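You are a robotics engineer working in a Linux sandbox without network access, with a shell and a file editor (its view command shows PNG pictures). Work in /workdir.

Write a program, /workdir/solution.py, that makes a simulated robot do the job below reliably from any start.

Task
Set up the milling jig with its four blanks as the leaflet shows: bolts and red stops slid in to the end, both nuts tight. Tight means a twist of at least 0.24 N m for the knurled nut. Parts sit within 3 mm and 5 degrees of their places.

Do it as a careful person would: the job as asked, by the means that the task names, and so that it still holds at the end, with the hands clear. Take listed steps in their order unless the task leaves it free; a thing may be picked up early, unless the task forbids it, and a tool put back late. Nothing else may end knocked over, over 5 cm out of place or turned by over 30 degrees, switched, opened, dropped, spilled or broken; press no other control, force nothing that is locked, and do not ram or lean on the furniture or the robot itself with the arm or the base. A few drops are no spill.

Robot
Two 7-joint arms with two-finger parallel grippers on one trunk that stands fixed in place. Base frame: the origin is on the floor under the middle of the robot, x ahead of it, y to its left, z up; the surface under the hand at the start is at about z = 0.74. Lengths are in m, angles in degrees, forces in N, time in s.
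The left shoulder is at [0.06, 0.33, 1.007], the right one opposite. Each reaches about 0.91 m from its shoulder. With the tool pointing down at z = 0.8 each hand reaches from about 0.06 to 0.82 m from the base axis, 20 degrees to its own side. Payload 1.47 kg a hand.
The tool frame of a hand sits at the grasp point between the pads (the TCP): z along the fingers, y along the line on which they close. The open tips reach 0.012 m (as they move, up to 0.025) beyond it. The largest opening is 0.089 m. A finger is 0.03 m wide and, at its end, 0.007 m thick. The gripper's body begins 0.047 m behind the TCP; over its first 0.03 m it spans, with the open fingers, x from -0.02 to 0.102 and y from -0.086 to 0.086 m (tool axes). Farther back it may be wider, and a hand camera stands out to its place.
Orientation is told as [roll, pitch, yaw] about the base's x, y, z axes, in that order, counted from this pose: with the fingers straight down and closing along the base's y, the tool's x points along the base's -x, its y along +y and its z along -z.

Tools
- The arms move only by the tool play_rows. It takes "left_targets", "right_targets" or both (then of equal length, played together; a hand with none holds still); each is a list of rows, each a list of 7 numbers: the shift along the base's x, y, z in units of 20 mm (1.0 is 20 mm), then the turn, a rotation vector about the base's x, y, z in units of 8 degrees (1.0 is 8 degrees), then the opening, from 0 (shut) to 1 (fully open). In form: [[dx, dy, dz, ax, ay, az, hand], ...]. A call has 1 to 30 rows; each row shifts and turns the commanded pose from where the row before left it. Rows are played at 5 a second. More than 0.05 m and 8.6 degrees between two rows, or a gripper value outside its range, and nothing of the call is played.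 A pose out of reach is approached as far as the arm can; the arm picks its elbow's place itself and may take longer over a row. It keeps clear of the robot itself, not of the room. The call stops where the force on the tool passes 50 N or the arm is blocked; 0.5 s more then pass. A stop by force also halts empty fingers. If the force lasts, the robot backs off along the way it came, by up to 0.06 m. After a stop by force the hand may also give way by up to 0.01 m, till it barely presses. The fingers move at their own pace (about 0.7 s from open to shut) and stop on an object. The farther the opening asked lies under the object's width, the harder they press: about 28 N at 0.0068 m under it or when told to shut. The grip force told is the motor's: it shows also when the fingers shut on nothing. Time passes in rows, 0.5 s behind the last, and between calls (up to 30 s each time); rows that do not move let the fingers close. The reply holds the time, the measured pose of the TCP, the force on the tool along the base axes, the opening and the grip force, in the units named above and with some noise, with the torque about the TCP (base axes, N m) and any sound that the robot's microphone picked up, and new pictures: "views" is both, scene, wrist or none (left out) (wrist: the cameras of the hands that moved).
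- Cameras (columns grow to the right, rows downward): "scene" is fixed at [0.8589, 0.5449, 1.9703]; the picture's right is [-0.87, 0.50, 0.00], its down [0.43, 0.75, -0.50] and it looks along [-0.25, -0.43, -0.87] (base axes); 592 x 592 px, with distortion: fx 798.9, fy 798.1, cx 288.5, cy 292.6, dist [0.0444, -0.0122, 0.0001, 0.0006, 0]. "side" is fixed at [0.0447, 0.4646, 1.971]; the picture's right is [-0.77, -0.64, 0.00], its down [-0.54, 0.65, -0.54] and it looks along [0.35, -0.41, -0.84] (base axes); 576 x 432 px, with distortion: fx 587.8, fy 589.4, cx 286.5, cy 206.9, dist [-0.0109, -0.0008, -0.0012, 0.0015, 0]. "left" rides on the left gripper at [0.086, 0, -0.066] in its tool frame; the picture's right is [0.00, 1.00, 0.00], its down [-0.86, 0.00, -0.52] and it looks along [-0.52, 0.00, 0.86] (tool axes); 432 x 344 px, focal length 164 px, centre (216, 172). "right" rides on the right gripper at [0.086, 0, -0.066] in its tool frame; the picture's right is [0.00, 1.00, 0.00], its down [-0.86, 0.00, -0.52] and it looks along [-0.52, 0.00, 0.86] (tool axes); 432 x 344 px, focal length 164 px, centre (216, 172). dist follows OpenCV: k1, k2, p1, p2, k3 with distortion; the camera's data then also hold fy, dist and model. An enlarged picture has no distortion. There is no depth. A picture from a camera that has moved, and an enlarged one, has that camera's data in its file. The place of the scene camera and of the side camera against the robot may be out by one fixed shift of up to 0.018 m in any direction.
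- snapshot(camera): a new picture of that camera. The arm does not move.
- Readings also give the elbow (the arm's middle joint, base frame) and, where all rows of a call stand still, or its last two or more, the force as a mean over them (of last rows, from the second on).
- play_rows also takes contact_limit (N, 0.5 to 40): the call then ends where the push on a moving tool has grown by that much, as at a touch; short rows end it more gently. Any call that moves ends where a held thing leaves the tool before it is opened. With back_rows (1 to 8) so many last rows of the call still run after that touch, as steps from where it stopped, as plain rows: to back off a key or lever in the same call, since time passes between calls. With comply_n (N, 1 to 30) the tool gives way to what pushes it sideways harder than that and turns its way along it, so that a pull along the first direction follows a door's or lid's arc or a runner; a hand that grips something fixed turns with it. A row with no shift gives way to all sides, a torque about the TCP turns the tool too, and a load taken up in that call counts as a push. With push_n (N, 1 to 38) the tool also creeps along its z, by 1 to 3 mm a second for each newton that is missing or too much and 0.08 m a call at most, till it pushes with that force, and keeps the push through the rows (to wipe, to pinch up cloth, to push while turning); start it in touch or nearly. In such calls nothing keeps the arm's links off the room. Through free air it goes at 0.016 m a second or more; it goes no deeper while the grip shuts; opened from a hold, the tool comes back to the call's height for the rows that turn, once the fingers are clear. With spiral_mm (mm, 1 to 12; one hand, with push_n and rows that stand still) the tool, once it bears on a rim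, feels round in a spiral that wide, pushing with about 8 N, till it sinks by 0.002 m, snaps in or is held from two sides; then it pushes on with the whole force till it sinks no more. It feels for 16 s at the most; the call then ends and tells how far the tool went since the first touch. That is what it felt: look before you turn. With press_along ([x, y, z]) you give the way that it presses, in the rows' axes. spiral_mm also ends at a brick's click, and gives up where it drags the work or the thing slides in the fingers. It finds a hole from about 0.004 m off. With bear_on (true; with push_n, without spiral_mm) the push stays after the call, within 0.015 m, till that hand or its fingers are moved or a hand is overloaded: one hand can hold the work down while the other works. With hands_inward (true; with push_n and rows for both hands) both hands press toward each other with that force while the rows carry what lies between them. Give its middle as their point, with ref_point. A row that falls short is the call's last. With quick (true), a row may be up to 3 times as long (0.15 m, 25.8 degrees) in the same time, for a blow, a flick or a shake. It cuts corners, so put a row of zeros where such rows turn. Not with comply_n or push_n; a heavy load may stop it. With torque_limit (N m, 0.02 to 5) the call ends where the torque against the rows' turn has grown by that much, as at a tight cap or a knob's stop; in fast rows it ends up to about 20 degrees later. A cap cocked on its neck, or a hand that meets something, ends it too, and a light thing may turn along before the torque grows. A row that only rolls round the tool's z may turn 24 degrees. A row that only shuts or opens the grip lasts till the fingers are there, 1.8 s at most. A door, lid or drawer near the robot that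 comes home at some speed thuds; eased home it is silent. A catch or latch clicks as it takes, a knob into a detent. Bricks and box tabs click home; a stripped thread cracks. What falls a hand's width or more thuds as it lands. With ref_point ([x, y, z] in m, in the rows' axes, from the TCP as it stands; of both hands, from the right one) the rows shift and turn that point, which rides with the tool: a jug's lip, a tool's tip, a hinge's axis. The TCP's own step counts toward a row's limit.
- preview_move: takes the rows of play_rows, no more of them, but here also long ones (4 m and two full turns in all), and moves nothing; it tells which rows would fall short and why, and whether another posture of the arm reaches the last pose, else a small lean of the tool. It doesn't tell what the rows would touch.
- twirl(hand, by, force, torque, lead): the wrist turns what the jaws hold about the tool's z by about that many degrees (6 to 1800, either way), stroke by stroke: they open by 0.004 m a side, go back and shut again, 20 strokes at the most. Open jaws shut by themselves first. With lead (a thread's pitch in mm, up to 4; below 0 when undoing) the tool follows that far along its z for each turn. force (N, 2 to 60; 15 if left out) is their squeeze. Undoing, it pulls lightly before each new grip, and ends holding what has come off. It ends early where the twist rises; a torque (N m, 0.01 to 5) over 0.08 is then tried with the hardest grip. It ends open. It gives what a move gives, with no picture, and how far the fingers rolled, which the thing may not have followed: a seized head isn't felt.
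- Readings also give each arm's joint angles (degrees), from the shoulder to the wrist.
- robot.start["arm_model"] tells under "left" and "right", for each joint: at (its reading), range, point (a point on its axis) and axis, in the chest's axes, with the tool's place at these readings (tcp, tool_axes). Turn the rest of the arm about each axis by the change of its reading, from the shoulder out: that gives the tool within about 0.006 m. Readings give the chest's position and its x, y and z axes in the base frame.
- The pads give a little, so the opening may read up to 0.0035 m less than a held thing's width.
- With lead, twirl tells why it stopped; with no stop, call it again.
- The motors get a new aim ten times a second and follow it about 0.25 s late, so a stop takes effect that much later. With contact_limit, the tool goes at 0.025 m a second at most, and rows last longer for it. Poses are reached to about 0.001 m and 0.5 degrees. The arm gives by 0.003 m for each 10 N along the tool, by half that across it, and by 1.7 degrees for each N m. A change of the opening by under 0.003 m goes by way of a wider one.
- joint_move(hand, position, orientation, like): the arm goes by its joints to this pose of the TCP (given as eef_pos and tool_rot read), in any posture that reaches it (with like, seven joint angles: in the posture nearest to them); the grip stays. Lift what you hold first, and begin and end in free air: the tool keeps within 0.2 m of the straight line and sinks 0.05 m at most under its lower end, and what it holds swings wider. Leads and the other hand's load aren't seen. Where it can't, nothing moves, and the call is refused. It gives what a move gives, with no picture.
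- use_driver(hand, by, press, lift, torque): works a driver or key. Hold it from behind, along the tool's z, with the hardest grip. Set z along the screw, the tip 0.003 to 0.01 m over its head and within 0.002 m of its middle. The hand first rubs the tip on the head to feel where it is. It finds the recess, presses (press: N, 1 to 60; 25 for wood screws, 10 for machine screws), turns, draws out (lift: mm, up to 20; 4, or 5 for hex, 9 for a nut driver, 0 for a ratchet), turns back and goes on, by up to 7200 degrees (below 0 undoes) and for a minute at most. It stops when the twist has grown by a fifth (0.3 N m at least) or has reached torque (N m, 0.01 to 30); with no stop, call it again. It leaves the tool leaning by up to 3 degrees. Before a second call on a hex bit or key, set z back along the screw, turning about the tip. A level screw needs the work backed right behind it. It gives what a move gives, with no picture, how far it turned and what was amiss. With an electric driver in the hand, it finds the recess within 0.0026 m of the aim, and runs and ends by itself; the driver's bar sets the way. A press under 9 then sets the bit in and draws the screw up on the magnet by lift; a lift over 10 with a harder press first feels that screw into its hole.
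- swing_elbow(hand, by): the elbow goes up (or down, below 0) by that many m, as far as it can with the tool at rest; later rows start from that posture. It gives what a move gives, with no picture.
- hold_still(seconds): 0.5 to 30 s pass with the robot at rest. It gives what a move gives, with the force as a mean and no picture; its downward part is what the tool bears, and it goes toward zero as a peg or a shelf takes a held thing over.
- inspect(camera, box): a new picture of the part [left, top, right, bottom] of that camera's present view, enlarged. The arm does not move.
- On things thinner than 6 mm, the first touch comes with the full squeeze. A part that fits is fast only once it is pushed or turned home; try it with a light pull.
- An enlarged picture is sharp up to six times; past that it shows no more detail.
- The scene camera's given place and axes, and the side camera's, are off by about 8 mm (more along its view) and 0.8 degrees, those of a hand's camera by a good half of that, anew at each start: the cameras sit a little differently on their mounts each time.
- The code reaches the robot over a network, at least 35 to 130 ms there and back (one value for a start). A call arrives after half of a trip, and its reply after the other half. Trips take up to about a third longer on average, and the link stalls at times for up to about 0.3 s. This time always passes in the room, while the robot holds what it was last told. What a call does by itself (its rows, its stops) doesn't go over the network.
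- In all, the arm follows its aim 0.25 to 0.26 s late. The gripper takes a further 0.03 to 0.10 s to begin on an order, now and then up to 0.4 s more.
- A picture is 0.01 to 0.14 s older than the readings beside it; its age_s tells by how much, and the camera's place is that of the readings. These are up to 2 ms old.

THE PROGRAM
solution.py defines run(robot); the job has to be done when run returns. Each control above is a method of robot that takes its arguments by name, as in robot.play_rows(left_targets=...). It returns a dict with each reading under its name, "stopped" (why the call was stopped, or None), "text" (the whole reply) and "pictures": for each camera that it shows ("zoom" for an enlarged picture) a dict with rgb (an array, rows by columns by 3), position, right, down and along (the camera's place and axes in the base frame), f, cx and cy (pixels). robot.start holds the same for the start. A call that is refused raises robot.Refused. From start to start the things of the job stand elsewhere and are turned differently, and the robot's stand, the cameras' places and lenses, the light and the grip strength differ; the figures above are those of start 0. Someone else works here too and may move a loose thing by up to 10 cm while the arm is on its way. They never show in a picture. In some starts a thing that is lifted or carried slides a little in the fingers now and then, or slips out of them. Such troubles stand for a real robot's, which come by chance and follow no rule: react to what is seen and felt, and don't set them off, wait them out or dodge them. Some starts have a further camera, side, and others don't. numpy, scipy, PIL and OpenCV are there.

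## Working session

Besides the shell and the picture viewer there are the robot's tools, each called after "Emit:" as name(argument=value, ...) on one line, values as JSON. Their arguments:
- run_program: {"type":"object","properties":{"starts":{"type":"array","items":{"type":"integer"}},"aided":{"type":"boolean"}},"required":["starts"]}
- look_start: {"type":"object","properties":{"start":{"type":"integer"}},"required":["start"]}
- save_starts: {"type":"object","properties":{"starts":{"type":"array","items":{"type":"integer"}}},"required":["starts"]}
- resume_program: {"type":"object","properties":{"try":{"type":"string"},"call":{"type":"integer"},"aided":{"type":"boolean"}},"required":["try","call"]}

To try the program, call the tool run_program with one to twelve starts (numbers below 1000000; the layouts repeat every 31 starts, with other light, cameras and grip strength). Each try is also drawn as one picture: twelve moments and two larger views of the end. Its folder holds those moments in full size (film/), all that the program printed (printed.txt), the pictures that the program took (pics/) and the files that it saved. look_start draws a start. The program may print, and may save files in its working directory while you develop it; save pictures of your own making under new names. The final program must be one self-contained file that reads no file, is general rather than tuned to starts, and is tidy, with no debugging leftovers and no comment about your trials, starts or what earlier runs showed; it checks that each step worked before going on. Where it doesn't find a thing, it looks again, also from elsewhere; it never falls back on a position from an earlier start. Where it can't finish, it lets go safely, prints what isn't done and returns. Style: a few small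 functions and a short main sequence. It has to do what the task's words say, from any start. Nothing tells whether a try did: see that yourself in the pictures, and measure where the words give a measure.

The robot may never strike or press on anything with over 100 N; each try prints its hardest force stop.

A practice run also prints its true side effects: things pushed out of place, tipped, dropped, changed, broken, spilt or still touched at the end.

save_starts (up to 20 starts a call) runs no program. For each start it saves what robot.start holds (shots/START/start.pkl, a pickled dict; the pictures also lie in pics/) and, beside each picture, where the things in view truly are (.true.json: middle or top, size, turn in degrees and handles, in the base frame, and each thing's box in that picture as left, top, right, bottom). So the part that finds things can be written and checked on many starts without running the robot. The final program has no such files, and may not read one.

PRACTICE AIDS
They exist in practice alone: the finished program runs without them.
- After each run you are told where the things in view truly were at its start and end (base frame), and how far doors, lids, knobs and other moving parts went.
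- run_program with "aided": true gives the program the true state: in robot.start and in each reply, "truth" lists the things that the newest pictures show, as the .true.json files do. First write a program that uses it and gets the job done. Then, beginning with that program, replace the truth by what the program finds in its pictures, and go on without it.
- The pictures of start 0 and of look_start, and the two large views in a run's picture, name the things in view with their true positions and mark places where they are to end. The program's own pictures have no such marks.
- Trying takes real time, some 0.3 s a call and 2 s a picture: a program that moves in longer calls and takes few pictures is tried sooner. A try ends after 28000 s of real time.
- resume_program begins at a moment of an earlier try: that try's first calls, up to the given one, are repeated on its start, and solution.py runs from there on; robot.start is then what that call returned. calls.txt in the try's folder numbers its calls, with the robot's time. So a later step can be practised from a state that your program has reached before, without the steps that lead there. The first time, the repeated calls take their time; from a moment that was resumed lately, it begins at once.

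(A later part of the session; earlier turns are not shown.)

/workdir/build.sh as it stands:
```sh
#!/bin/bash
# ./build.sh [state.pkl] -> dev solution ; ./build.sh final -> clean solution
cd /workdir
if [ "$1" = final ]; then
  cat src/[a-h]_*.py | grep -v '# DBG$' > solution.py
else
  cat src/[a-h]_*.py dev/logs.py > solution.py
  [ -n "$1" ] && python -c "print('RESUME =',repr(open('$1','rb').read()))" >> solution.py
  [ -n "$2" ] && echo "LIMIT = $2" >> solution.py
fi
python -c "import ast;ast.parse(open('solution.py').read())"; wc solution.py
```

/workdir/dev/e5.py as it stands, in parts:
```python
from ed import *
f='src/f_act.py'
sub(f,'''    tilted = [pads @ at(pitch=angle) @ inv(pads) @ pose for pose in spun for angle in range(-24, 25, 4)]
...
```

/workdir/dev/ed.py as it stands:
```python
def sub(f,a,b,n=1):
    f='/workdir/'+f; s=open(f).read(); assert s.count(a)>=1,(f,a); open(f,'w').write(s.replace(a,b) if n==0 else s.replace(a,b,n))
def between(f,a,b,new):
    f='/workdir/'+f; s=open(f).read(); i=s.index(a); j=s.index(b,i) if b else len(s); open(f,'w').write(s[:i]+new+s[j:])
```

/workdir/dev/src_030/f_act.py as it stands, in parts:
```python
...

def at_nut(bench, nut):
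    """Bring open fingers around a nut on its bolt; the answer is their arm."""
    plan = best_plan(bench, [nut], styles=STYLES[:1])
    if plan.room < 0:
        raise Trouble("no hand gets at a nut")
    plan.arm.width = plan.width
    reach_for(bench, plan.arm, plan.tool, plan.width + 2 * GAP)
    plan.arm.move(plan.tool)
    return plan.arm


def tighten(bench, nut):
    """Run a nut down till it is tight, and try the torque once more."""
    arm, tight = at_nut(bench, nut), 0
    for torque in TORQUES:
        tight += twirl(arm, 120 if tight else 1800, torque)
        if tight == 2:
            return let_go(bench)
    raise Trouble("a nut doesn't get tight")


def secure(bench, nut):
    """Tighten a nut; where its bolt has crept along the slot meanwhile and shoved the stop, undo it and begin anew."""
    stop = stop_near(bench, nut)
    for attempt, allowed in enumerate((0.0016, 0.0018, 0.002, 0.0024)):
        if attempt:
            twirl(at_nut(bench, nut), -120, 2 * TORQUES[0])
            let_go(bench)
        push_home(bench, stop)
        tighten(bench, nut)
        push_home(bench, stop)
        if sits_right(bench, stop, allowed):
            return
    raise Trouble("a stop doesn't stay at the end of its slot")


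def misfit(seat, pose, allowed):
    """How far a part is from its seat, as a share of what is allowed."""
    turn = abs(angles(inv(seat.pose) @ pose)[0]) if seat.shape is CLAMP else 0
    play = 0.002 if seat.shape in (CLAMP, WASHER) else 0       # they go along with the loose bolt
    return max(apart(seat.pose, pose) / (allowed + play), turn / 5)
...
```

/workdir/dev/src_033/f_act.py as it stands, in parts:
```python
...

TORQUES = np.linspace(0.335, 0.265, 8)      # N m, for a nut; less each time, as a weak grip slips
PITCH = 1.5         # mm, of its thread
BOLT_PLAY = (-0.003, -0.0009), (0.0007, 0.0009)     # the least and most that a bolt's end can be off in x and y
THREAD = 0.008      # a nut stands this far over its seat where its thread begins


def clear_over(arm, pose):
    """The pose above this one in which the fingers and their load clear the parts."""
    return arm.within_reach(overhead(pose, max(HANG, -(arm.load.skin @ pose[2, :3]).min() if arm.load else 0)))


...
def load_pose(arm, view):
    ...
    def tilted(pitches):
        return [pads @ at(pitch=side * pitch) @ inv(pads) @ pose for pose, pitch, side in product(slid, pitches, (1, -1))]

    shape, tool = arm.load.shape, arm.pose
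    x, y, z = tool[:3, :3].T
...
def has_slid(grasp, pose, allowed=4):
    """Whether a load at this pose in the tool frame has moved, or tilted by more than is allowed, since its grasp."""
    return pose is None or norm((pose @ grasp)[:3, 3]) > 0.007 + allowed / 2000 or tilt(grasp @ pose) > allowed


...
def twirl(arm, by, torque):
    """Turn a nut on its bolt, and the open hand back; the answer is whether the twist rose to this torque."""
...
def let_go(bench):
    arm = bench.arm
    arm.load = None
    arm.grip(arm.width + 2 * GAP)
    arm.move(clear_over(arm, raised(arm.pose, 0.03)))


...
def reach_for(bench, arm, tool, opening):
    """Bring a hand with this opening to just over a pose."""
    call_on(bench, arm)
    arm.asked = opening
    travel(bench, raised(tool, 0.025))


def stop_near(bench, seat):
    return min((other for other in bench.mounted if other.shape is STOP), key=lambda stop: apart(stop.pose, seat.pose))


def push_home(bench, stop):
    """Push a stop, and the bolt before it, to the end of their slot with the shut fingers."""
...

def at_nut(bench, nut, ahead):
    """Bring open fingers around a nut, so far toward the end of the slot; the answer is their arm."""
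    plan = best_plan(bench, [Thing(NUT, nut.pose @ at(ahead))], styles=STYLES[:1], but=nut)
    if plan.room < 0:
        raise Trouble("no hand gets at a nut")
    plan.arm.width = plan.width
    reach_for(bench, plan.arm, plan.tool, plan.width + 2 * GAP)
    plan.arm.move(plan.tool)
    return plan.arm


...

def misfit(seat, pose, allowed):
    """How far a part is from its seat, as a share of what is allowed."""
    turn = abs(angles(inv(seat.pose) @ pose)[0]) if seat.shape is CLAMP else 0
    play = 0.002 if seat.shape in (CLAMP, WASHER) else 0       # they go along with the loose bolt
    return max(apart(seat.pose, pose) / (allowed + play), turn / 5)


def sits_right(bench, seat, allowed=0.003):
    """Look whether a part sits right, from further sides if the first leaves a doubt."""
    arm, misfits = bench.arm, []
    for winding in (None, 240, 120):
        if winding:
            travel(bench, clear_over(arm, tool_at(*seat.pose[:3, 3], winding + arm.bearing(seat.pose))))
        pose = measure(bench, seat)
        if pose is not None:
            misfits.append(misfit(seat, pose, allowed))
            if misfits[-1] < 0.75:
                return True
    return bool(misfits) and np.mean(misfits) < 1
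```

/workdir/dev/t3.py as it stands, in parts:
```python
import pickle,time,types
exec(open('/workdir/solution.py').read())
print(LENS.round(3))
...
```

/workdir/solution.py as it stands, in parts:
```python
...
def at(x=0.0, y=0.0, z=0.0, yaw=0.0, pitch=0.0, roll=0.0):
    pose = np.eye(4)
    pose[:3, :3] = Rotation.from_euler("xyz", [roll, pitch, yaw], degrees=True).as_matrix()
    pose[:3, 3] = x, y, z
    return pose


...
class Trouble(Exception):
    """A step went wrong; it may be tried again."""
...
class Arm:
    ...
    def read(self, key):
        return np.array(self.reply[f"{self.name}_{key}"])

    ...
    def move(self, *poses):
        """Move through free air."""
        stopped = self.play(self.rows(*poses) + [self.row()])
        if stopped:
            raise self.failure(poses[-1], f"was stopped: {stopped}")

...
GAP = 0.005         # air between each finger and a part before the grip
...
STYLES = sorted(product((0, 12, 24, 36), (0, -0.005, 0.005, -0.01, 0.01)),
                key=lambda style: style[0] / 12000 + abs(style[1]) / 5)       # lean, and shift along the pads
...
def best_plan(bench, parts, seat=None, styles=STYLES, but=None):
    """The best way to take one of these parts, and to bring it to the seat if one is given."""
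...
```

```bash
cd /workdir/dev && python - <<'E'
from ed import *
between('src/f_act.py','def at_nut(bench, nut, ahead):','def misfit',
'''def at_nut(bench, nut):
    """Bring open fingers around a nut; the answer is their arm."""
    plan = best_plan(bench, [nut], styles=STYLES[:1])
    if plan.room < 0:
        raise Trouble("no hand gets at a nut")
    plan.arm.width = plan.width
    reach_for(bench, plan.arm, plan.tool, plan.width + 2 * GAP)
    plan.arm.move(plan.tool)
    return plan.arm


def run_down(bench, nut):
    """Run a nut down till it is nearly on its washer."""
    arm = at_nut(bench, nut)
    for _ in range(2):
        twirl(arm, RUN_DOWN / 2, TORQUES[-1])
    let_go(bench)


def loosen(bench, nut):
    twirl(at_nut(bench, nut), -120, 2 * TORQUES[0])
    let_go(bench)


def tighten(bench, nut):
    """Turn a nut till it is tight, and try the torque once more."""
    arm, tight = at_nut(bench, nut), 0
    for torque in TORQUES:
        tight += twirl(arm, 120 if tight else 600, torque)
        if tight == 2:
            return let_go(bench)
    raise Trouble("a nut doesn't get tight")


def secure(bench, nut):
    """Tighten a nut with its bolt and stop at the end of their slot; turning makes them creep back."""
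    stop = stop_near(bench, nut)
    for attempt in range(5):
        (loosen if attempt else run_down)(bench, nut)
        push_home(bench, stop)
        tighten(bench, nut)
        push_home(bench, stop)
        if sits_right(bench, stop, 0.0016 + 0.0002 * attempt):
            return
    raise Trouble("a stop doesn't stay at the end of its slot")


''')
sub('src/f_act.py','np.mean(misfits) < 1','np.median(misfits) < 1')
between('src/f_act.py','TORQUES = ','def clear_over',
'''TORQUES = np.linspace(0.335, 0.265, 8)      # N m, for a nut; less each time, as a weak grip slips
PITCH = 1.5         # mm, of its thread
THREAD = 0.008      # it stands this far over its seat where its thread begins
RUN_DOWN = 1700     # once started, it is still loose after this turn
BOLT_PLAY = (-0.003, -0.0009), (0.0007, 0.0009)     # the least and most that a bolt's end can be off in x and y


''')
sub('src/f_act.py','''        return [pads @ at(pitch=side * pitch) @ inv(pads) @ pose for pose, pitch, side in product(slid, pitches, (1, -1))]
''','''        return [pads @ at(pitch=side * pitch) @ inv(pads) @ pose
                for pose, pitch, side in product(slid, pitches, (1, -1))]
''')
sub('src/f_act.py','''    """Whether a load at this pose in the tool frame has moved, or tilted by more than is allowed, since its grasp."""''',
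'''    """Whether a load at this pose in the tool frame has moved since its grasp, or tilted by more than is allowed."""''')
E
cd ..; ./build.sh final; awk 'length>120{print FILENAME": "FNR}' solution.py; python -m pyflakes solution.py 2>&1 | head -3; python - <<'E'
import ast,re,collections
s=open('/workdir/solution.py').read(); t=ast.parse(s)
names=collections.Counter(re.findall(r'[A-Za-z_]\w*',re.sub(r'""".*?"""|#.*?$','',s,flags=re.S|re.M)))
defs=[n.name for n in ast.walk(t) if isinstance(n,(ast.FunctionDef,ast.ClassDef))]+[a.asname or a.name for n in ast.walk(t) if isinstance(n,(ast.Import,ast.ImportFrom)) for a in n.names]+[n.id for n in ast.walk(t) if isinstance(n,ast.Name) and isinstance(n.ctx,ast.Store)]
print('unused',[d for d in set(defs) if names[d]<2])
for f in ast.walk(t):
    if isinstance(f,ast.FunctionDef):
        st={n.id for n in ast.walk(f) if isinstance(n,ast.Name) and isinstance(n.ctx,ast.Store)}|{a.arg for a in f.args.args}; ld={n.id for n in ast.walk(f) if isinstance(n,ast.Name) and isinstance(n.ctx,ast.Load)}
        if st-ld-{'_','self'}: print(f.name,st-ld-{'_','self'})
        if f.end_lineno-f.lineno>24: print('long',f.name,f.end_lineno-f.lineno)
import builtins
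allst=set(defs)|{a.arg for n in ast.walk(t) if isinstance(n,ast.arguments) for a in n.args+[n.vararg,n.kwarg]+n.kwonlyargs if a}|set(dir(builtins))|{n.name for n in ast.walk(t) if isinstance(n,ast.ExceptHandler)}
print('undefined',{n.id for n in ast.walk(t) if isinstance(n,ast.Name)}-allst)
E
cat dev/cbuild.sh
```

```text
 1981 11501 90630 solution.py
python3.13: No module named pyflakes
unused ['run', 'chain']
edges {'eye'}
pinches {'up'}
undefined set()
#!/bin/bash
# cbuild.sh seed prob
cd /workdir; ./build.sh && cat dev/chaos.py >> solution.py && echo "SEED=$1; PROB=$2" >> solution.py
```

```bash
cd /workdir && ls && cat build.sh && grep -n "chain" -r src dev/*.py | head; wc -l src/* solution.py
```

```text
_all.py
build.sh
dev
log.txt
pics
runs
shots
solution.py
src
start0
#!/bin/bash
# ./build.sh [state.pkl] -> dev solution ; ./build.sh final -> clean solution
cd /workdir
if [ "$1" = final ]; then
  cat src/[a-h]_*.py | grep -v '# DBG$' > solution.py
else
  cat src/[a-h]_*.py dev/logs.py > solution.py
  [ -n "$1" ] && python -c "print('RESUME =',repr(open('$1','rb').read()))" >> solution.py
  [ -n "$2" ] && echo "LIMIT = $2" >> solution.py
fi
python -c "import ast;ast.parse(open('solution.py').read())"; wc solution.py
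src/a_shapes.py:10:from itertools import chain, islice, product
dev/e7.py:131:        for plan in chain(lying_plans(bench, part, pinch, True, least),
dev/good_024.py:9:from itertools import chain, islice, product
dev/good_024.py:1108:        for plan in chain(lying_plans(bench, part, True, least), lying_plans(bench, part, False, least, suits)):
dev/good_028.py:9:from itertools import chain, islice, product
dev/good_030.py:9:from itertools import chain, islice, product
dev/good_033.py:10:from itertools import chain, islice, product
   318 src/a_shapes.py
   306 src/b_vision.py
   219 src/c_arm.py
   133 src/d_bench.py
   398 src/e_plan.py
   472 src/f_act.py
   181 src/g_main.py
  1981 solution.py
  4008 total
```

```bash
cd /workdir && cat src/g_main.py src/f_act.py
```

```text
# ---------------------------------------------------------------- the job

def sweep(arm, x):
    """Wide pictures of an arm's half of the table, looking outward and then inward."""
    views = []
    for yaw, ahead, ys in ((90, 0.61, (0.05, 0.28, 0.5)), (270, 0.45, (0.5, 0.28, 0.05))):
        for y in ys:
            arm.move(tool_at(ahead + x, arm.side * y, 1.0, arm.side * yaw))
            views.append(arm.look())
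    return views


def close_ups(arm, jig):
    """Pictures of the jig from three sides."""
    views, point = [], apply(jig, [-0.01, 0.08 * arm.side, PLATE])
    for yaw, lean in ((270, 0), (180, 15), (90, 0)):
        arm.move(aimed(point, arm.side * yaw, lean, 0.215))
        views.append(arm.look_at(point, 0.095))
    return views


def get_bearings(bench, arm, earlier):
    """Find the jig and calibrate an arm's camera on it; the answer is the earlier pictures and the new ones."""
    wide, jig, bench.arm = [], bench.jig, arm
    for x in (0, -0.08, 0.05):
        wide += sweep(arm, x)
        arm.mount, arm.unbias = np.eye(4), at(*-np.mean([view.bias for view in wide], axis=0))
        if bench.jig is None:
            jig = find_jig(wide)
        if jig is not None:
            close = close_ups(arm, jig)
            arm.move(raised(arm.pose, 0.06))
            jig = calibrate(bench.arms, earlier + wide + close, jig)
            KEEP[arm.name], KEEP["cal" + arm.name] = wide, close  # DBG
            log("calibrated", arm.name, arm.mount[:3, 3] * 1000, angles(arm.mount), jig[:2, 3] * 1000, angles(jig)[0], [quality([view], JIG_TOP, jig) for view in close])  # DBG
            if worst_quality(close, Thing(JIG_TOP, jig), []) > 0.55:
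                bench.jig = jig
                return earlier + wide + close
    raise Trouble(f"the {arm.name} camera doesn't find the jig")


def survey(bench):
    """Find the jig and all that stands around it."""
    left, right = bench.arms
    right.move(right.home)
    views = get_bearings(bench, left, [])
    left.move(left.home)
    views = [view for view in get_bearings(bench, right, views) if view.wide]
    pickle.dump(({k: [vdict(v) for v in vs] for k, vs in KEEP.items()}, bench.jig), open("views.pkl", "wb"))  # DBG
    bench.furniture = find_furniture(views, bench.jig)
    seen = [sighting for shape in PARTS for sighting in sightings(views, shape.rests[0], bench.things())]
    for _, thing in sorted(seen, key=lambda sighting: -sighting[0]):
        bench.note(thing)
    log("missing", [(s.name, bench.missing(s)) for s in PARTS if bench.missing(s)])  # DBG


def look_around(bench):
    """Look from one place after another, the nearest first, till no part is missing."""
    here = bench.arm.pose
    spots = [bench.jig @ at(x, y) for x, y in product((-0.22, -0.07, 0.08), spaced(-0.5, 0.5, 0.17))]
    scan(bench)
    for spot in sorted(spots, key=lambda spot: apart(spot, here)):
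        if not bench.complete and bench.searches < 3:
            look_from(bench, spot, 240 if bench.searches % 2 else 120)
            scan(bench)
    for point in bench.nooks(here)[:12]:
        if not bench.complete and bench.searches < 2:
            rummage(bench, point)
    bench.searches = 0 if bench.complete else bench.searches + 1
    log("missing", [(s.name, bench.missing(s)) for s in PARTS if bench.missing(s)])  # DBG


def trouble_in(step, *arguments):
    """Do a step; the answer is what went wrong, or None."""
    try:
        step(*arguments)
    except Trouble as trouble:
        print(f"Trouble: {trouble}")
        log("TROUBLE", trouble)  # DBG
        return trouble


def release(bench):
    set_down(bench, plan_release(bench))


def free_hand(bench):
    """Set down what the hand holds, and lift it clear."""
    arm = bench.arm
    for step in (release, release, release, reset_posture, set_down_by_touch):
        if arm.load:
            trouble_in(step, bench)
    if arm.load:
        raise Trouble(f"a {arm.load.shape.name} can't be set down")
    if arm.asked == 0:
        arm.grip(min(FULL_OPENING, arm.opening + 2 * GAP))
    arm.move(arm.within_reach(overhead(arm.pose, 0.06)))


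def recover(bench, again):
    """After a trouble: free the hand, and find what is missing."""
    free_hand(bench)
    if again:
        reset_posture(bench)
    look_around(bench)


def righting(bench):
    """A plan for a toppled part, if there is one; it is made with both arms at home."""
    for part in bench.loose:
        if part.toppled:
            send_home(bench)
            plan = plan_recovery(bench, part)
            if plan:
                return plan
            push = plan_shove(bench, part)
            if push:
                log("PLAN shove", part.shape.name, push[0].arm.name, push[1], angles(push[0].tool @ DOWN), lowest(push[0].tool, 0)[0])  # DBG
                shove(bench, *push)


def fill(bench, seat):
    """Bring a part into its seat, setting aside what is in the way."""
    for _ in range(8):
        if seat in bench.mounted:
            break
        save_state(bench)  # DBG
        plan = righting(bench) or next_plan(bench, seat)
        log("PLAN", describe(plan), "" if plan.seat is seat else "ASIDE")  # DBG
        if plan.seat is seat and seat.shape is CLAMP:
            push_home(bench, stop_near(bench, seat))
        take(bench, plan)
        (mount if plan.seat is seat else set_down)(bench, plan)
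    else:
        raise Trouble(f"there is no room for a {seat.shape.name}")
    if seat.shape is NUT:
        secure(bench, seat)
    if not sits_right(bench, seat):
        if seat.shape is STOP:
            push_home(bench, seat)
        elif seat.shape not in (BOLT, NUT):     # it lifts off, so it is taken again like a loose part
            bench.mounted.remove(seat)
            bench.loose.append(Thing(seat.shape, seat.pose))
        raise Trouble(f"a {seat.shape.name} doesn't sit right")


def persist(bench, seat):
    """Fill a seat; after a trouble, recover and try again."""
    trouble = trouble_in(fill, bench, seat)
    for attempt in range(17):
        if trouble:
            trouble = trouble_in(recover, bench, attempt) or trouble_in(fill, bench, seat)
            KEEP["no"] = KEEP.get("no", 0) + 1 if str(trouble).startswith("no ") else 0  # DBG
            if KEEP["no"] > 2: break  # DBG
    if trouble:
        raise trouble
    bench.forget_troubles()


def park(bench):
    """Leave both hands empty and at home."""
    free_hand(bench)
    if trouble_in(send_home, bench):
        reset_posture(bench)
        send_home(bench)


def run(robot):
    bench = Bench(robot)
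    try:
        survey(bench)
        for seat in seats(bench.jig):
            persist(bench, seat)
        print("The jig is set up.")
    except Trouble as trouble:
        left = [seat.shape.name for seat in seats(np.eye(4))[len(bench.mounted):]]
        print(f"Not done, as {trouble}. Still to be mounted: {', '.join(left) or 'nothing'}.")
    if bench.jig is not None:
        trouble_in(park, bench)


# ---------------------------------------------------------------- handling

TORQUES = np.linspace(0.335, 0.265, 8)      # N m, for a nut; less each time, as a weak grip slips
PITCH = 1.5         # mm, of its thread
THREAD = 0.008      # it stands this far over its seat where its thread begins
RUN_DOWN = 1700     # once started, it is still loose after this turn
BOLT_PLAY = (-0.003, -0.0009), (0.0007, 0.0009)     # the least and most that a bolt's end can be off in x and y


def clear_over(arm, pose):
    """The pose above this one in which the fingers and their load clear the parts."""
    return arm.within_reach(overhead(pose, max(HANG, -(arm.load.skin @ pose[2, :3]).min() if arm.load else 0)))


def cross(bench, goal):
    """Go up and across to over a pose, passing in front of the leaflet."""
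    arm = bench.arm
    up, over = clear_over(arm, arm.pose), clear_over(arm, goal)
    stops = [arm.pose]
    for pose in (up, in_front(up, bench.jig), in_front(over, bench.jig), over):
        if norm(pose - stops[-1]) > 0.004:
            stops.append(pose)
    if len(stops) > 1:
        arm.move(*stops[1:])


def travel(bench, goal):
    cross(bench, goal)
    bench.arm.reach(clear_over(bench.arm, goal))
    bench.arm.reach(goal)


def reset_posture(bench):
    """Lift the hand well clear, and undo the drift of the arm's elbow."""
    arm = bench.arm
    level = tool_at(*in_front(arm.pose, bench.jig)[:3, 3], angles(arm.pose @ DOWN)[0])
    goal = arm.within_reach(overhead(level, 0.1), 0.03)
    arm.move(arm.within_reach(overhead(arm.pose, 0.1)), goal)
    if arm.pose[2, 3] > TABLE + CRUISE + 0.05:
        arm.take_posture(goal)


def call_on(bench, arm):
    """Send the other arm home, and give this one a good posture."""
    if bench.arm is not arm:
        send_home(bench)
        bench.arm = arm
    if abs(arm.read("joint angles")[2]) > 50:
        reset_posture(bench)


def send_home(bench):
    travel(bench, bench.arm.home)
    call_on(bench, bench.arm)


def look_from(bench, spot, winding):
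    """Bring a hand over a spot of the table, or as near to it as it gets."""
    arm = bench.arm if bench.arm.side * spot[1, 3] > -0.1 else bench.arms[bench.arm.side > 0]
    pose = in_front(tool_at(max(0.34, spot[0, 3]), spot[1, 3], 0.93, arm.bearing(spot) + winding), bench.jig)
    while arm.slack(pose) < 0.015:
        pose = at(*(np.array([0.45, 0.3 * arm.side]) - pose[:2, 3]) * 0.05) @ pose
    call_on(bench, arm)
    cross(bench, pose)
    arm.move(pose)


def look_closely(bench, point, radius, windings):
    """Enlarged pictures of a point from these sides."""
    views = []
    for winding in sorted(windings, key=lambda winding: abs(winding - bench.arm.winding(bench.arm.pose))):
        look_from(bench, at(*point), winding)
        views.append(bench.arm.look_at(point, radius))
    return views


def examine(bench, thing, gone=()):
    """Look closely at a sighted part, and note it; the answer is whether it is there."""
    views = look_closely(bench, thing.middle, max(0.06, 0.85 * thing.shape.height), (100, 260))
    score, thing = recognise(views, thing, bench.things(*gone))
    return score > 0.4 and bench.note(thing, gone)


def rummage(bench, point):
    """Look near a point for missing parts that lie or lean on other things, and confirm them from new sides."""
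    views = look_closely(bench, point, 0.085, (100, 180, 260))
    for shape in filter(bench.missing, PARTS):
        known = bench.things()
        part = Thing(shape, locate_anyhow(views, shape, point, known))
        log("   rummage", shape.name, point, part.middle, round(tilt(part.pose)), [quality([v], shape, part.pose, known) for v in views])  # DBG
        if bench.could_hold(part) and worst_quality(views, part, known) > 0.3:
            more = look_closely(bench, part.middle, 0.07, (140, 220))
            part.pose = refine(views + more, shape, part.pose, np.eye(6), known)
            log("   rummage again", part.middle, round(tilt(part.pose)), [quality([v], shape, part.pose, known) for v in views + more])  # DBG
            for view in views + more: dump("rummage_" + shape.name, view, (shape, part.pose, known))  # DBG
            if worst_quality(more, part, known) > {BOLT: 0.36, LINER: 0.6}.get(shape, 0.45):
                log("   found", shape.name, "astray")  # DBG
                bench.loose.append(part)


def scan(bench):
    """Look from where the hand is for parts that are missing, or no longer where they were."""
    def wanted(shape):
        return bench.missing(shape) or any(part.shape is shape for part in gone)

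    view = bench.arm.look()
    gone = [part for part in bench.loose if bench.has_gone(part, view)]
    log2("   gone", [(part.shape.name, part.pose[:2, 3]) for part in gone])  # DBG
    for shape in filter(wanted, PARTS):
        hints, tried = [hint for rest in shape.rests for hint in sightings([view], rest, bench.things(*gone))], []
        for _, thing in sorted(hints, key=lambda hint: -hint[0]):
            fresh = bench.is_free(thing, gone) and all(norm(thing.middle - other) > 0.03 for other in tried)
            if fresh and wanted(shape) and len(tried) < 3:
                tried.append(thing.middle)
                examine(bench, thing, gone)


def measure(bench, part, flips=(0,)):
    """Look closely at a part that rests on something; the answer is its pose, or None."""
    view = bench.arm.look_at(part.middle, max(0.04, 0.7 * part.shape.height))
    others = bench.things(part)
    turns = [a + b for a in flips for b in range(-12, 13, 4)] if len(part.turns(6)) > 1 else [0]
    pose, score = locate([view], part.shape, part.pose, 0.01 if tilt(part.pose) > 20 else 0.006, turns, others)
    log("   measure", part.shape.name, (pose - part.pose)[:3, 3] * 1000, angles(inv(part.pose) @ pose)[0], score)  # DBG
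    dump("measure_" + part.shape.name, view, (part.shape, pose, others))  # DBG
    return pose if score > 0.35 else None


def approach(bench, plan):
    """Bring the open fingers over a part, and make sure that it and its neighbours are as planned."""
    arm, part, before = plan.arm, plan.part, plan.part.pose
    call_on(bench, arm)
    arm.asked = plan.width + 2 * GAP - max(0, 0.003 - plan.room)
    travel(bench, clear_over(arm, plan.tool))
    scan(bench)
    if norm(part.pose - before) > 0.004:
        raise Trouble(f"a {part.shape.name} has been moved")
    call_on(bench, arm)
    travel(bench, clear_over(arm, plan.tool))
    if room(bench, arm, [before], plan.grasp, plan.width, obstacles(bench, before, part)) < plan.room - 0.003:
        raise Trouble(f"something new stands beside a {part.shape.name}")
    arm.move(plan.hover(0.02))
    pose = measure(bench, part, (0, 180) if part.shape is STOP else (0,))
    if pose is None:
        bench.loose.remove(part)
        raise arm.failure(plan.tool, f"no longer finds a {part.shape.name} where it was")
    part.pose = pose
    space = room(bench, arm, [pose], plan.grasp, plan.width, obstacles(bench, pose, part))
    if norm(twist_between(before, pose)[3:]) > 0.5 or space < min(0.002, plan.room - 0.002):
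        raise Trouble(f"the way to a {part.shape.name} is not as planned")


def grasp_part(plan):
    """Come down around a part and shut the fingers on it; a washer is so low that they go down to the table."""
    arm, part, name, tool = plan.arm, plan.part, plan.part.shape.name, plan.tool
    arm.reach(plan.hover(0.004))
    goal = raised(tool, -0.006 if part.shape is WASHER else 0)
    for _ in range(3):
        if arm.feel(arm.way_to(goal), 3) or norm(arm.way_to(goal)) < 0.002:
            break
    if arm.way_to(tool)[2] < -0.003:
        raise arm.failure(tool, f"met something on the way to a {name}")
    arm.grip(0)
    if abs(arm.opening - plan.width + 0.001) > 0.0035:
        raise arm.failure(tool, f"missed a {name}")
    held = inv(arm.pose) @ part.pose
    arm.load, arm.width = Thing(part.shape, at(y=-(held @ plan.grasp)[1, 3]) @ held), plan.width


def take(bench, plan):
    approach(bench, plan)
    grasp_part(plan)
    bench.loose.remove(plan.part)


def load_pose(arm, view):
    """How the load sits in the fingers: as it was taken, slid along them, or also tilted; None if it isn't seen."""
    def tilted(pitches):
        return [pads @ at(pitch=side * pitch) @ inv(pads) @ pose
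                for pose, pitch, side in product(slid, pitches, (1, -1))]

    shape, tool = arm.load.shape, arm.pose
    x, y, z = tool[:3, :3].T
    expected, pads, none = tool @ arm.load.pose, tool @ at(z=tip_depth(arm.width) - 0.008), np.zeros(3)
    spun = [expected @ at(yaw=turn) for turn in (range(-24, 25, 12) if shape is BOLT else [0])]
    slid = [pose @ at(z=-by) for pose in spun for by in ((0, 0.024, 0.048) if shape is BOLT else [0])]
    twists = [np.r_[x, none], np.r_[y, none]] + [np.r_[none, expected[:3, 2]]] * (shape is BOLT)
    fits, swing = [], [np.r_[z, none], np.r_[none, y]]
    for doubt, guesses, axes, span, more in ((0, spun, [x, y], 0.002, []),
                                             (0.05, slid, [x, UP], 0.014, [np.r_[UP, none]]),
                                             (0.12, tilted(range(2, 24, 4)), [x, z], 0.014, swing),
                                             (0.16, tilted(range(26, 92, 4)), [x, z], 0.01, swing)):
        for guess in search([view], shape, guesses, axes, span, 0.001):
            pose = refine([view], shape, guess, np.array(twists + more))
            sideways = abs(x @ (pose @ inv(expected) @ pads - pads)[:3, 3])
            fits.append((quality([view], shape, pose) - doubt - 0.1 * ramp(sideways, 0.001, 0.003), pose))
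            log2("      fit", doubt, (inv(tool) @ (pose - expected))[:3, 3] * 1000, angles(inv(expected) @ pose), fits[-1][0])  # DBG
    score, pose = max(fits, key=lambda fit: fit[0])
    log("   hold", shape.name, (inv(tool) @ (pose - expected))[:3, 3] * 1000, angles(inv(expected) @ pose), [max(f[0] for f in part) for part in np.array_split(np.array(fits, object), [min(3, len(spun)), 2 * min(3, len(spun)), 2 * min(3, len(spun)) + 3])])  # DBG
    dump("hold_" + shape.name, view, (shape, pose), (shape, expected))  # DBG
    return inv(tool) @ pose if score > 0.2 else None


def has_slid(grasp, pose, allowed=4):
    """Whether a load at this pose in the tool frame has moved since its grasp, or tilted by more than is allowed."""
    return pose is None or norm((pose @ grasp)[:3, 3]) > 0.007 + allowed / 2000 or tilt(grasp @ pose) > allowed


def check_load(plan, view, allowed=4):
    """Measure how the load sits in the fingers, and make sure that the plan still suits it."""
    arm, pose = plan.arm, load_pose(plan.arm, view)
    if pose is not None:
        arm.load.pose = pose
    if has_slid(plan.grasp, pose, allowed):
        raise arm.failure(arm.pose, f"no longer holds a {arm.load.shape.name} as it took it")


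def look_at_load(arm):
    return arm.look_at(apply(arm.pose, arm.load.middle), 0.06)


def sight(bench, plan):
    """Measure the load and its seat in one picture; the answer is how far the seat lies from where it was thought."""
    arm, seat = plan.arm, plan.seat
    load = Thing(arm.load.shape, arm.pose @ arm.load.pose)
    view = arm.look_at((load.middle + seat.entry[:3, 3]) / 2 - 0.01 * UP, 0.07)
    check_load(plan, view)
    load.pose = arm.pose @ arm.load.pose
    others = bench.things()[1:] + [load]
    jig = refine([view], JIG_TOP, bench.jig, SHIFT_AND_TURN, others, reaches=(7, 4, 3, 2))
    shift = jig @ inv(bench.jig) if quality([view], JIG_TOP, jig, others) > 0.5 else np.eye(4)
    log("   jig", (shift @ seat.entry - seat.entry)[:3, 3] * 1000, angles(shift)[0], quality([view], JIG_TOP, jig, others))  # DBG
    items = [(load.shape, load.pose), (JIG_TOP, jig, others)]  # DBG
    if seat.shape in (CLAMP, WASHER, NUT):
        end = shift @ raised(seat.entry, -0.004)
        pose, score = locate([view], BOLT_END, end, 0.003, others=[load], step=0.0005)
        log("   bolt end", (pose - end)[:3, 3] * 1000, score)  # DBG
        items.append((BOLT_END, pose, [load]))  # DBG
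        if score > 0.3:
            shift = at(*np.clip((pose - end)[:2, 3], *BOLT_PLAY)) @ shift
    dump("sight_" + seat.shape.name, view, *items)  # DBG
    return shift


def slide_in(arm, entry, end):
    """Set the load on the apron and push it along the slot.

    Where it meets the mouth, try beside that, unless it may have been shoved along the fingers.
    """
    arm.move(raised(entry, 0.006))
    if not arm.feel(-0.014 * UP, 2.5):
        return False
    log("   apron", arm.way_to(entry) * -1000)  # DBG
    along = (end - entry)[:3, 3] / apart(entry, end)
    across, press = np.cross(UP, along), -0.0012 * UP
    for sidestep in arm.side * np.array([0.0004, 0.0009, 0, 0.0013, -0.0006]):    # the shoulder joint lags a little
        arm.regrip(press + across * (arm.way_to(end) @ across + sidestep))
        touched = arm.feel(along * (arm.way_to(end) @ along + 0.006), 7)
        log("   slid to", (arm.pose - end)[:3, 3] * 1000)  # DBG
        if touched and apart(arm.pose, end) < 0.004:
            return True
        shoved = apart(arm.pose, entry) > 0.008
        arm.feel(along * (arm.way_to(entry) @ along) - press, 20)
        if shoved:
            break
    if apart(arm.pose, entry) > 0.004:
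        arm.load = None
        raise Trouble("a part is stuck in its slot")
    return False


def lower_in(arm, entry, end):
    """Lower the load into its hole, or over its bolt.

    Where it stays on the rim, push again, aim anew and then feel round, unless it has given way in the fingers.
    """
    for attempt in range(4):
        if attempt == 0:
            arm.move(entry)
        elif attempt == 2:
            arm.move(at(*(end - arm.pose)[:2, 3] * 0.6) @ entry)
        elif attempt == 3:
            arm.play([arm.row()] * 2, push_n=12, spiral_mm=3, press_along=[0, 0, -1])
            log("   SPIRAL to", (arm.pose - end)[:3, 3] * 1000)  # DBG
        arm.feel(UP * (arm.way_to(end)[2] - 0.006), 12)
        log("   lowered to", (arm.pose - end)[:3, 3] * 1000)  # DBG
        down = arm.way_to(end)[2] > -0.002
        if down and apart(arm.pose, end) < 0.0035:
            return True
        if down or has_slid(inv(arm.load.pose), load_pose(arm, look_at_load(arm)), 6):
            break
    arm.feel(UP * arm.way_to(entry)[2], 20)
    return False


def twirl(arm, by, torque):
    """Turn a nut on its bolt, and the open hand back; the answer is whether the twist rose to this torque."""
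    start, arm.load = arm.aim, None
    stopped = arm.call("twirl", hand=arm.name, by=by, force=15, torque=float(torque), lead=PITCH if by > 0 else -PITCH)
    if arm.opening < arm.width - 0.003:
        raise Trouble("a nut is not on its bolt")
    arm.grip(arm.width + 3 * GAP)
    arm.move(start)
    return "torque asked for" in (stopped or "")


def start_nut(arm, entry, end):
    """Set the nut on its bolt and turn it; a light pull tells whether the thread has taken."""
    nut = arm.load
    if not lower_in(arm, entry, raised(end, THREAD)):
        return False
    twirl(arm, 400, TORQUES[0])
    arm.load = nut
    arm.grip(0)
    return arm.feel(0.02 * UP, 5)


def let_go(bench):
    arm = bench.arm
    arm.load = None
    arm.grip(arm.width + 2 * GAP)
    arm.move(clear_over(arm, raised(arm.pose, 0.03)))


def mount(bench, plan):
    """Bring the load into its seat."""
    arm, seat, turn = plan.arm, plan.seat, at(yaw=plan.turn)
    fit = {BOLT: slide_in, STOP: slide_in, NUT: start_nut}.get(seat.shape, lower_in)
    for _ in range(3):
        back = at(x=-0.025 if seat.shape is CLAMP else 0)
        travel(bench, raised(seat.entry @ turn @ inv(arm.load.pose) @ back, 0.065 if seat.shape is BOLT else 0.03))
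        shift = sight(bench, plan)
        if fit(arm, *(shift @ pose @ turn @ inv(arm.load.pose) for pose in (seat.entry, seat.pose))):
            bench.mounted.append(seat)
            return let_go(bench)
    raise arm.failure(arm.pose, f"doesn't get a {seat.shape.name} into its place")


def set_down(bench, plan):
    """Set the load down on a free spot."""
    arm, part = plan.arm, Thing(plan.seat.shape, plan.seat.pose @ at(yaw=plan.turn))
    travel(bench, raised(part.pose @ inv(arm.load.pose), 0.035))
    check_load(plan, look_at_load(arm), 14)
    end = part.pose @ inv(arm.load.pose)
    arm.move(raised(end, 0.008))
    arm.feel(arm.way_to(raised(end, -0.008)), 4)
    log("   set down", (arm.pose - end)[:3, 3] * 1000)  # DBG
    if arm.way_to(end)[2] < -0.006:
        bench.shunned.append(part)
        raise Trouble(f"a {part.shape.name} met something on its way down to the table")
    let_go(bench)
    if not examine(bench, part):
        raise Trouble(f"a {part.shape.name} isn't where it was set down")


def set_down_by_touch(bench):
    """Lower a load that can't be made out onto a free spot till it touches; it is then to be looked for again."""
    arm, points = bench.arm, np.vstack([thing.skin for thing in bench.things()])
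    tools = [tool_at(*spot[:2, 3], TABLE + HANG, arm.bearing(spot) + 180)
             for spot in free_spots(bench, None, at(0.42, 0.3 * arm.side))[:40]]
    tool = max(tools, key=lambda tool: min(0.02, clearance(tool, arm.width, points)))
    travel(bench, raised(tool, 0.11))
    arm.feel(-0.115 * UP, 5)
    let_go(bench)


def reach_for(bench, arm, tool, opening):
    """Bring a hand with this opening to just over a pose."""
    call_on(bench, arm)
    arm.asked = opening
    travel(bench, raised(tool, 0.025))


def stop_near(bench, seat):
    return min((other for other in bench.mounted if other.shape is STOP), key=lambda stop: apart(stop.pose, seat.pose))


def push_home(bench, stop):
    """Push a stop, and the bolt before it, to the end of their slot with the shut fingers."""
    plan, stroke = best_plan(bench, [Thing(STOP, stop.pose @ at(-0.033))], but=stop), 0.025 * stop.pose[:3, 0]
    if plan.room < 0:
        raise Trouble("no hand gets at a stop")
    arm, start = plan.arm, at(*-stroke) @ plan.tool
    reach_for(bench, arm, start, 0)
    pushed = not arm.feel(arm.way_to(start), 3) and not arm.feel(arm.way_to(plan.tool), 8) and arm.feel(stroke, 8)
    log("   pushed", (arm.pose - plan.tool)[:3, 3] * 1000)  # DBG
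    back = at(*-0.4 * stroke) @ arm.pose
    arm.move(back, clear_over(arm, back))
    if not pushed:
        raise Trouble("a stop isn't where it was put")


def shove(bench, plan, stroke):
    """Push a part gently along; it is then to be looked for again."""
    arm = plan.arm
    reach_for(bench, arm, plan.hover(-0.02), 0)
    bench.loose.remove(plan.part)
    if not arm.feel(arm.way_to(plan.tool), 3):
        arm.feel(stroke, 5)
        arm.feel(0.005 * arm.way_to(plan.tool) / max(0.005, apart(arm.pose, plan.tool)), 5)
    arm.move(clear_over(arm, arm.pose))
    raise arm.failure(plan.tool, f"could only push a {plan.part.shape.name}")


def at_nut(bench, nut):
    """Bring open fingers around a nut; the answer is their arm."""
    plan = best_plan(bench, [nut], styles=STYLES[:1])
    if plan.room < 0:
        raise Trouble("no hand gets at a nut")
    plan.arm.width = plan.width
    reach_for(bench, plan.arm, plan.tool, plan.width + 2 * GAP)
    plan.arm.move(plan.tool)
    return plan.arm


def run_down(bench, nut):
    """Run a nut down till it is nearly on its washer."""
    arm = at_nut(bench, nut)
    for _ in range(2):
        twirl(arm, RUN_DOWN / 2, TORQUES[-1])
    let_go(bench)


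def loosen(bench, nut):
    twirl(at_nut(bench, nut), -120, 2 * TORQUES[0])
    let_go(bench)


def tighten(bench, nut):
    """Turn a nut till it is tight, and try the torque once more."""
    arm, tight = at_nut(bench, nut), 0
    for torque in TORQUES:
        tight += twirl(arm, 120 if tight else 600, torque)
        if tight == 2:
            return let_go(bench)
    raise Trouble("a nut doesn't get tight")


def secure(bench, nut):
    """Tighten a nut with its bolt and stop at the end of their slot; turning makes them creep back."""
    stop = stop_near(bench, nut)
    for attempt in range(5):
        (loosen if attempt else run_down)(bench, nut)
        push_home(bench, stop)
        tighten(bench, nut)
        push_home(bench, stop)
        if sits_right(bench, stop, 0.0016 + 0.0002 * attempt):
            return
    raise Trouble("a stop doesn't stay at the end of its slot")


def misfit(seat, pose, allowed):
    """How far a part is from its seat, as a share of what is allowed."""
    turn = abs(angles(inv(seat.pose) @ pose)[0]) if seat.shape is CLAMP else 0
    play = 0.002 if seat.shape in (CLAMP, WASHER) else 0       # they go along with the loose bolt
    return max(apart(seat.pose, pose) / (allowed + play), turn / 5)


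def sits_right(bench, seat, allowed=0.003):
    """Look whether a part sits right, from further sides if the first leaves a doubt."""
    arm, misfits = bench.arm, []
    for winding in (None, 240, 120):
        if winding:
            travel(bench, clear_over(arm, tool_at(*seat.pose[:3, 3], winding + arm.bearing(seat.pose))))
        pose = measure(bench, seat)
        if pose is not None:
            misfits.append(misfit(seat, pose, allowed))
            if misfits[-1] < 0.75:
                return True
    return bool(misfits) and np.median(misfits) < 1
```

```bash
cd /workdir && sed -i 's/from itertools import chain, islice, product/from itertools import islice, product/' src/a_shapes.py && grep -n "chain" src/* dev/logs.py; rm -f log.txt; ./build.sh
```

```text
 2091 12555 98794 solution.py
```

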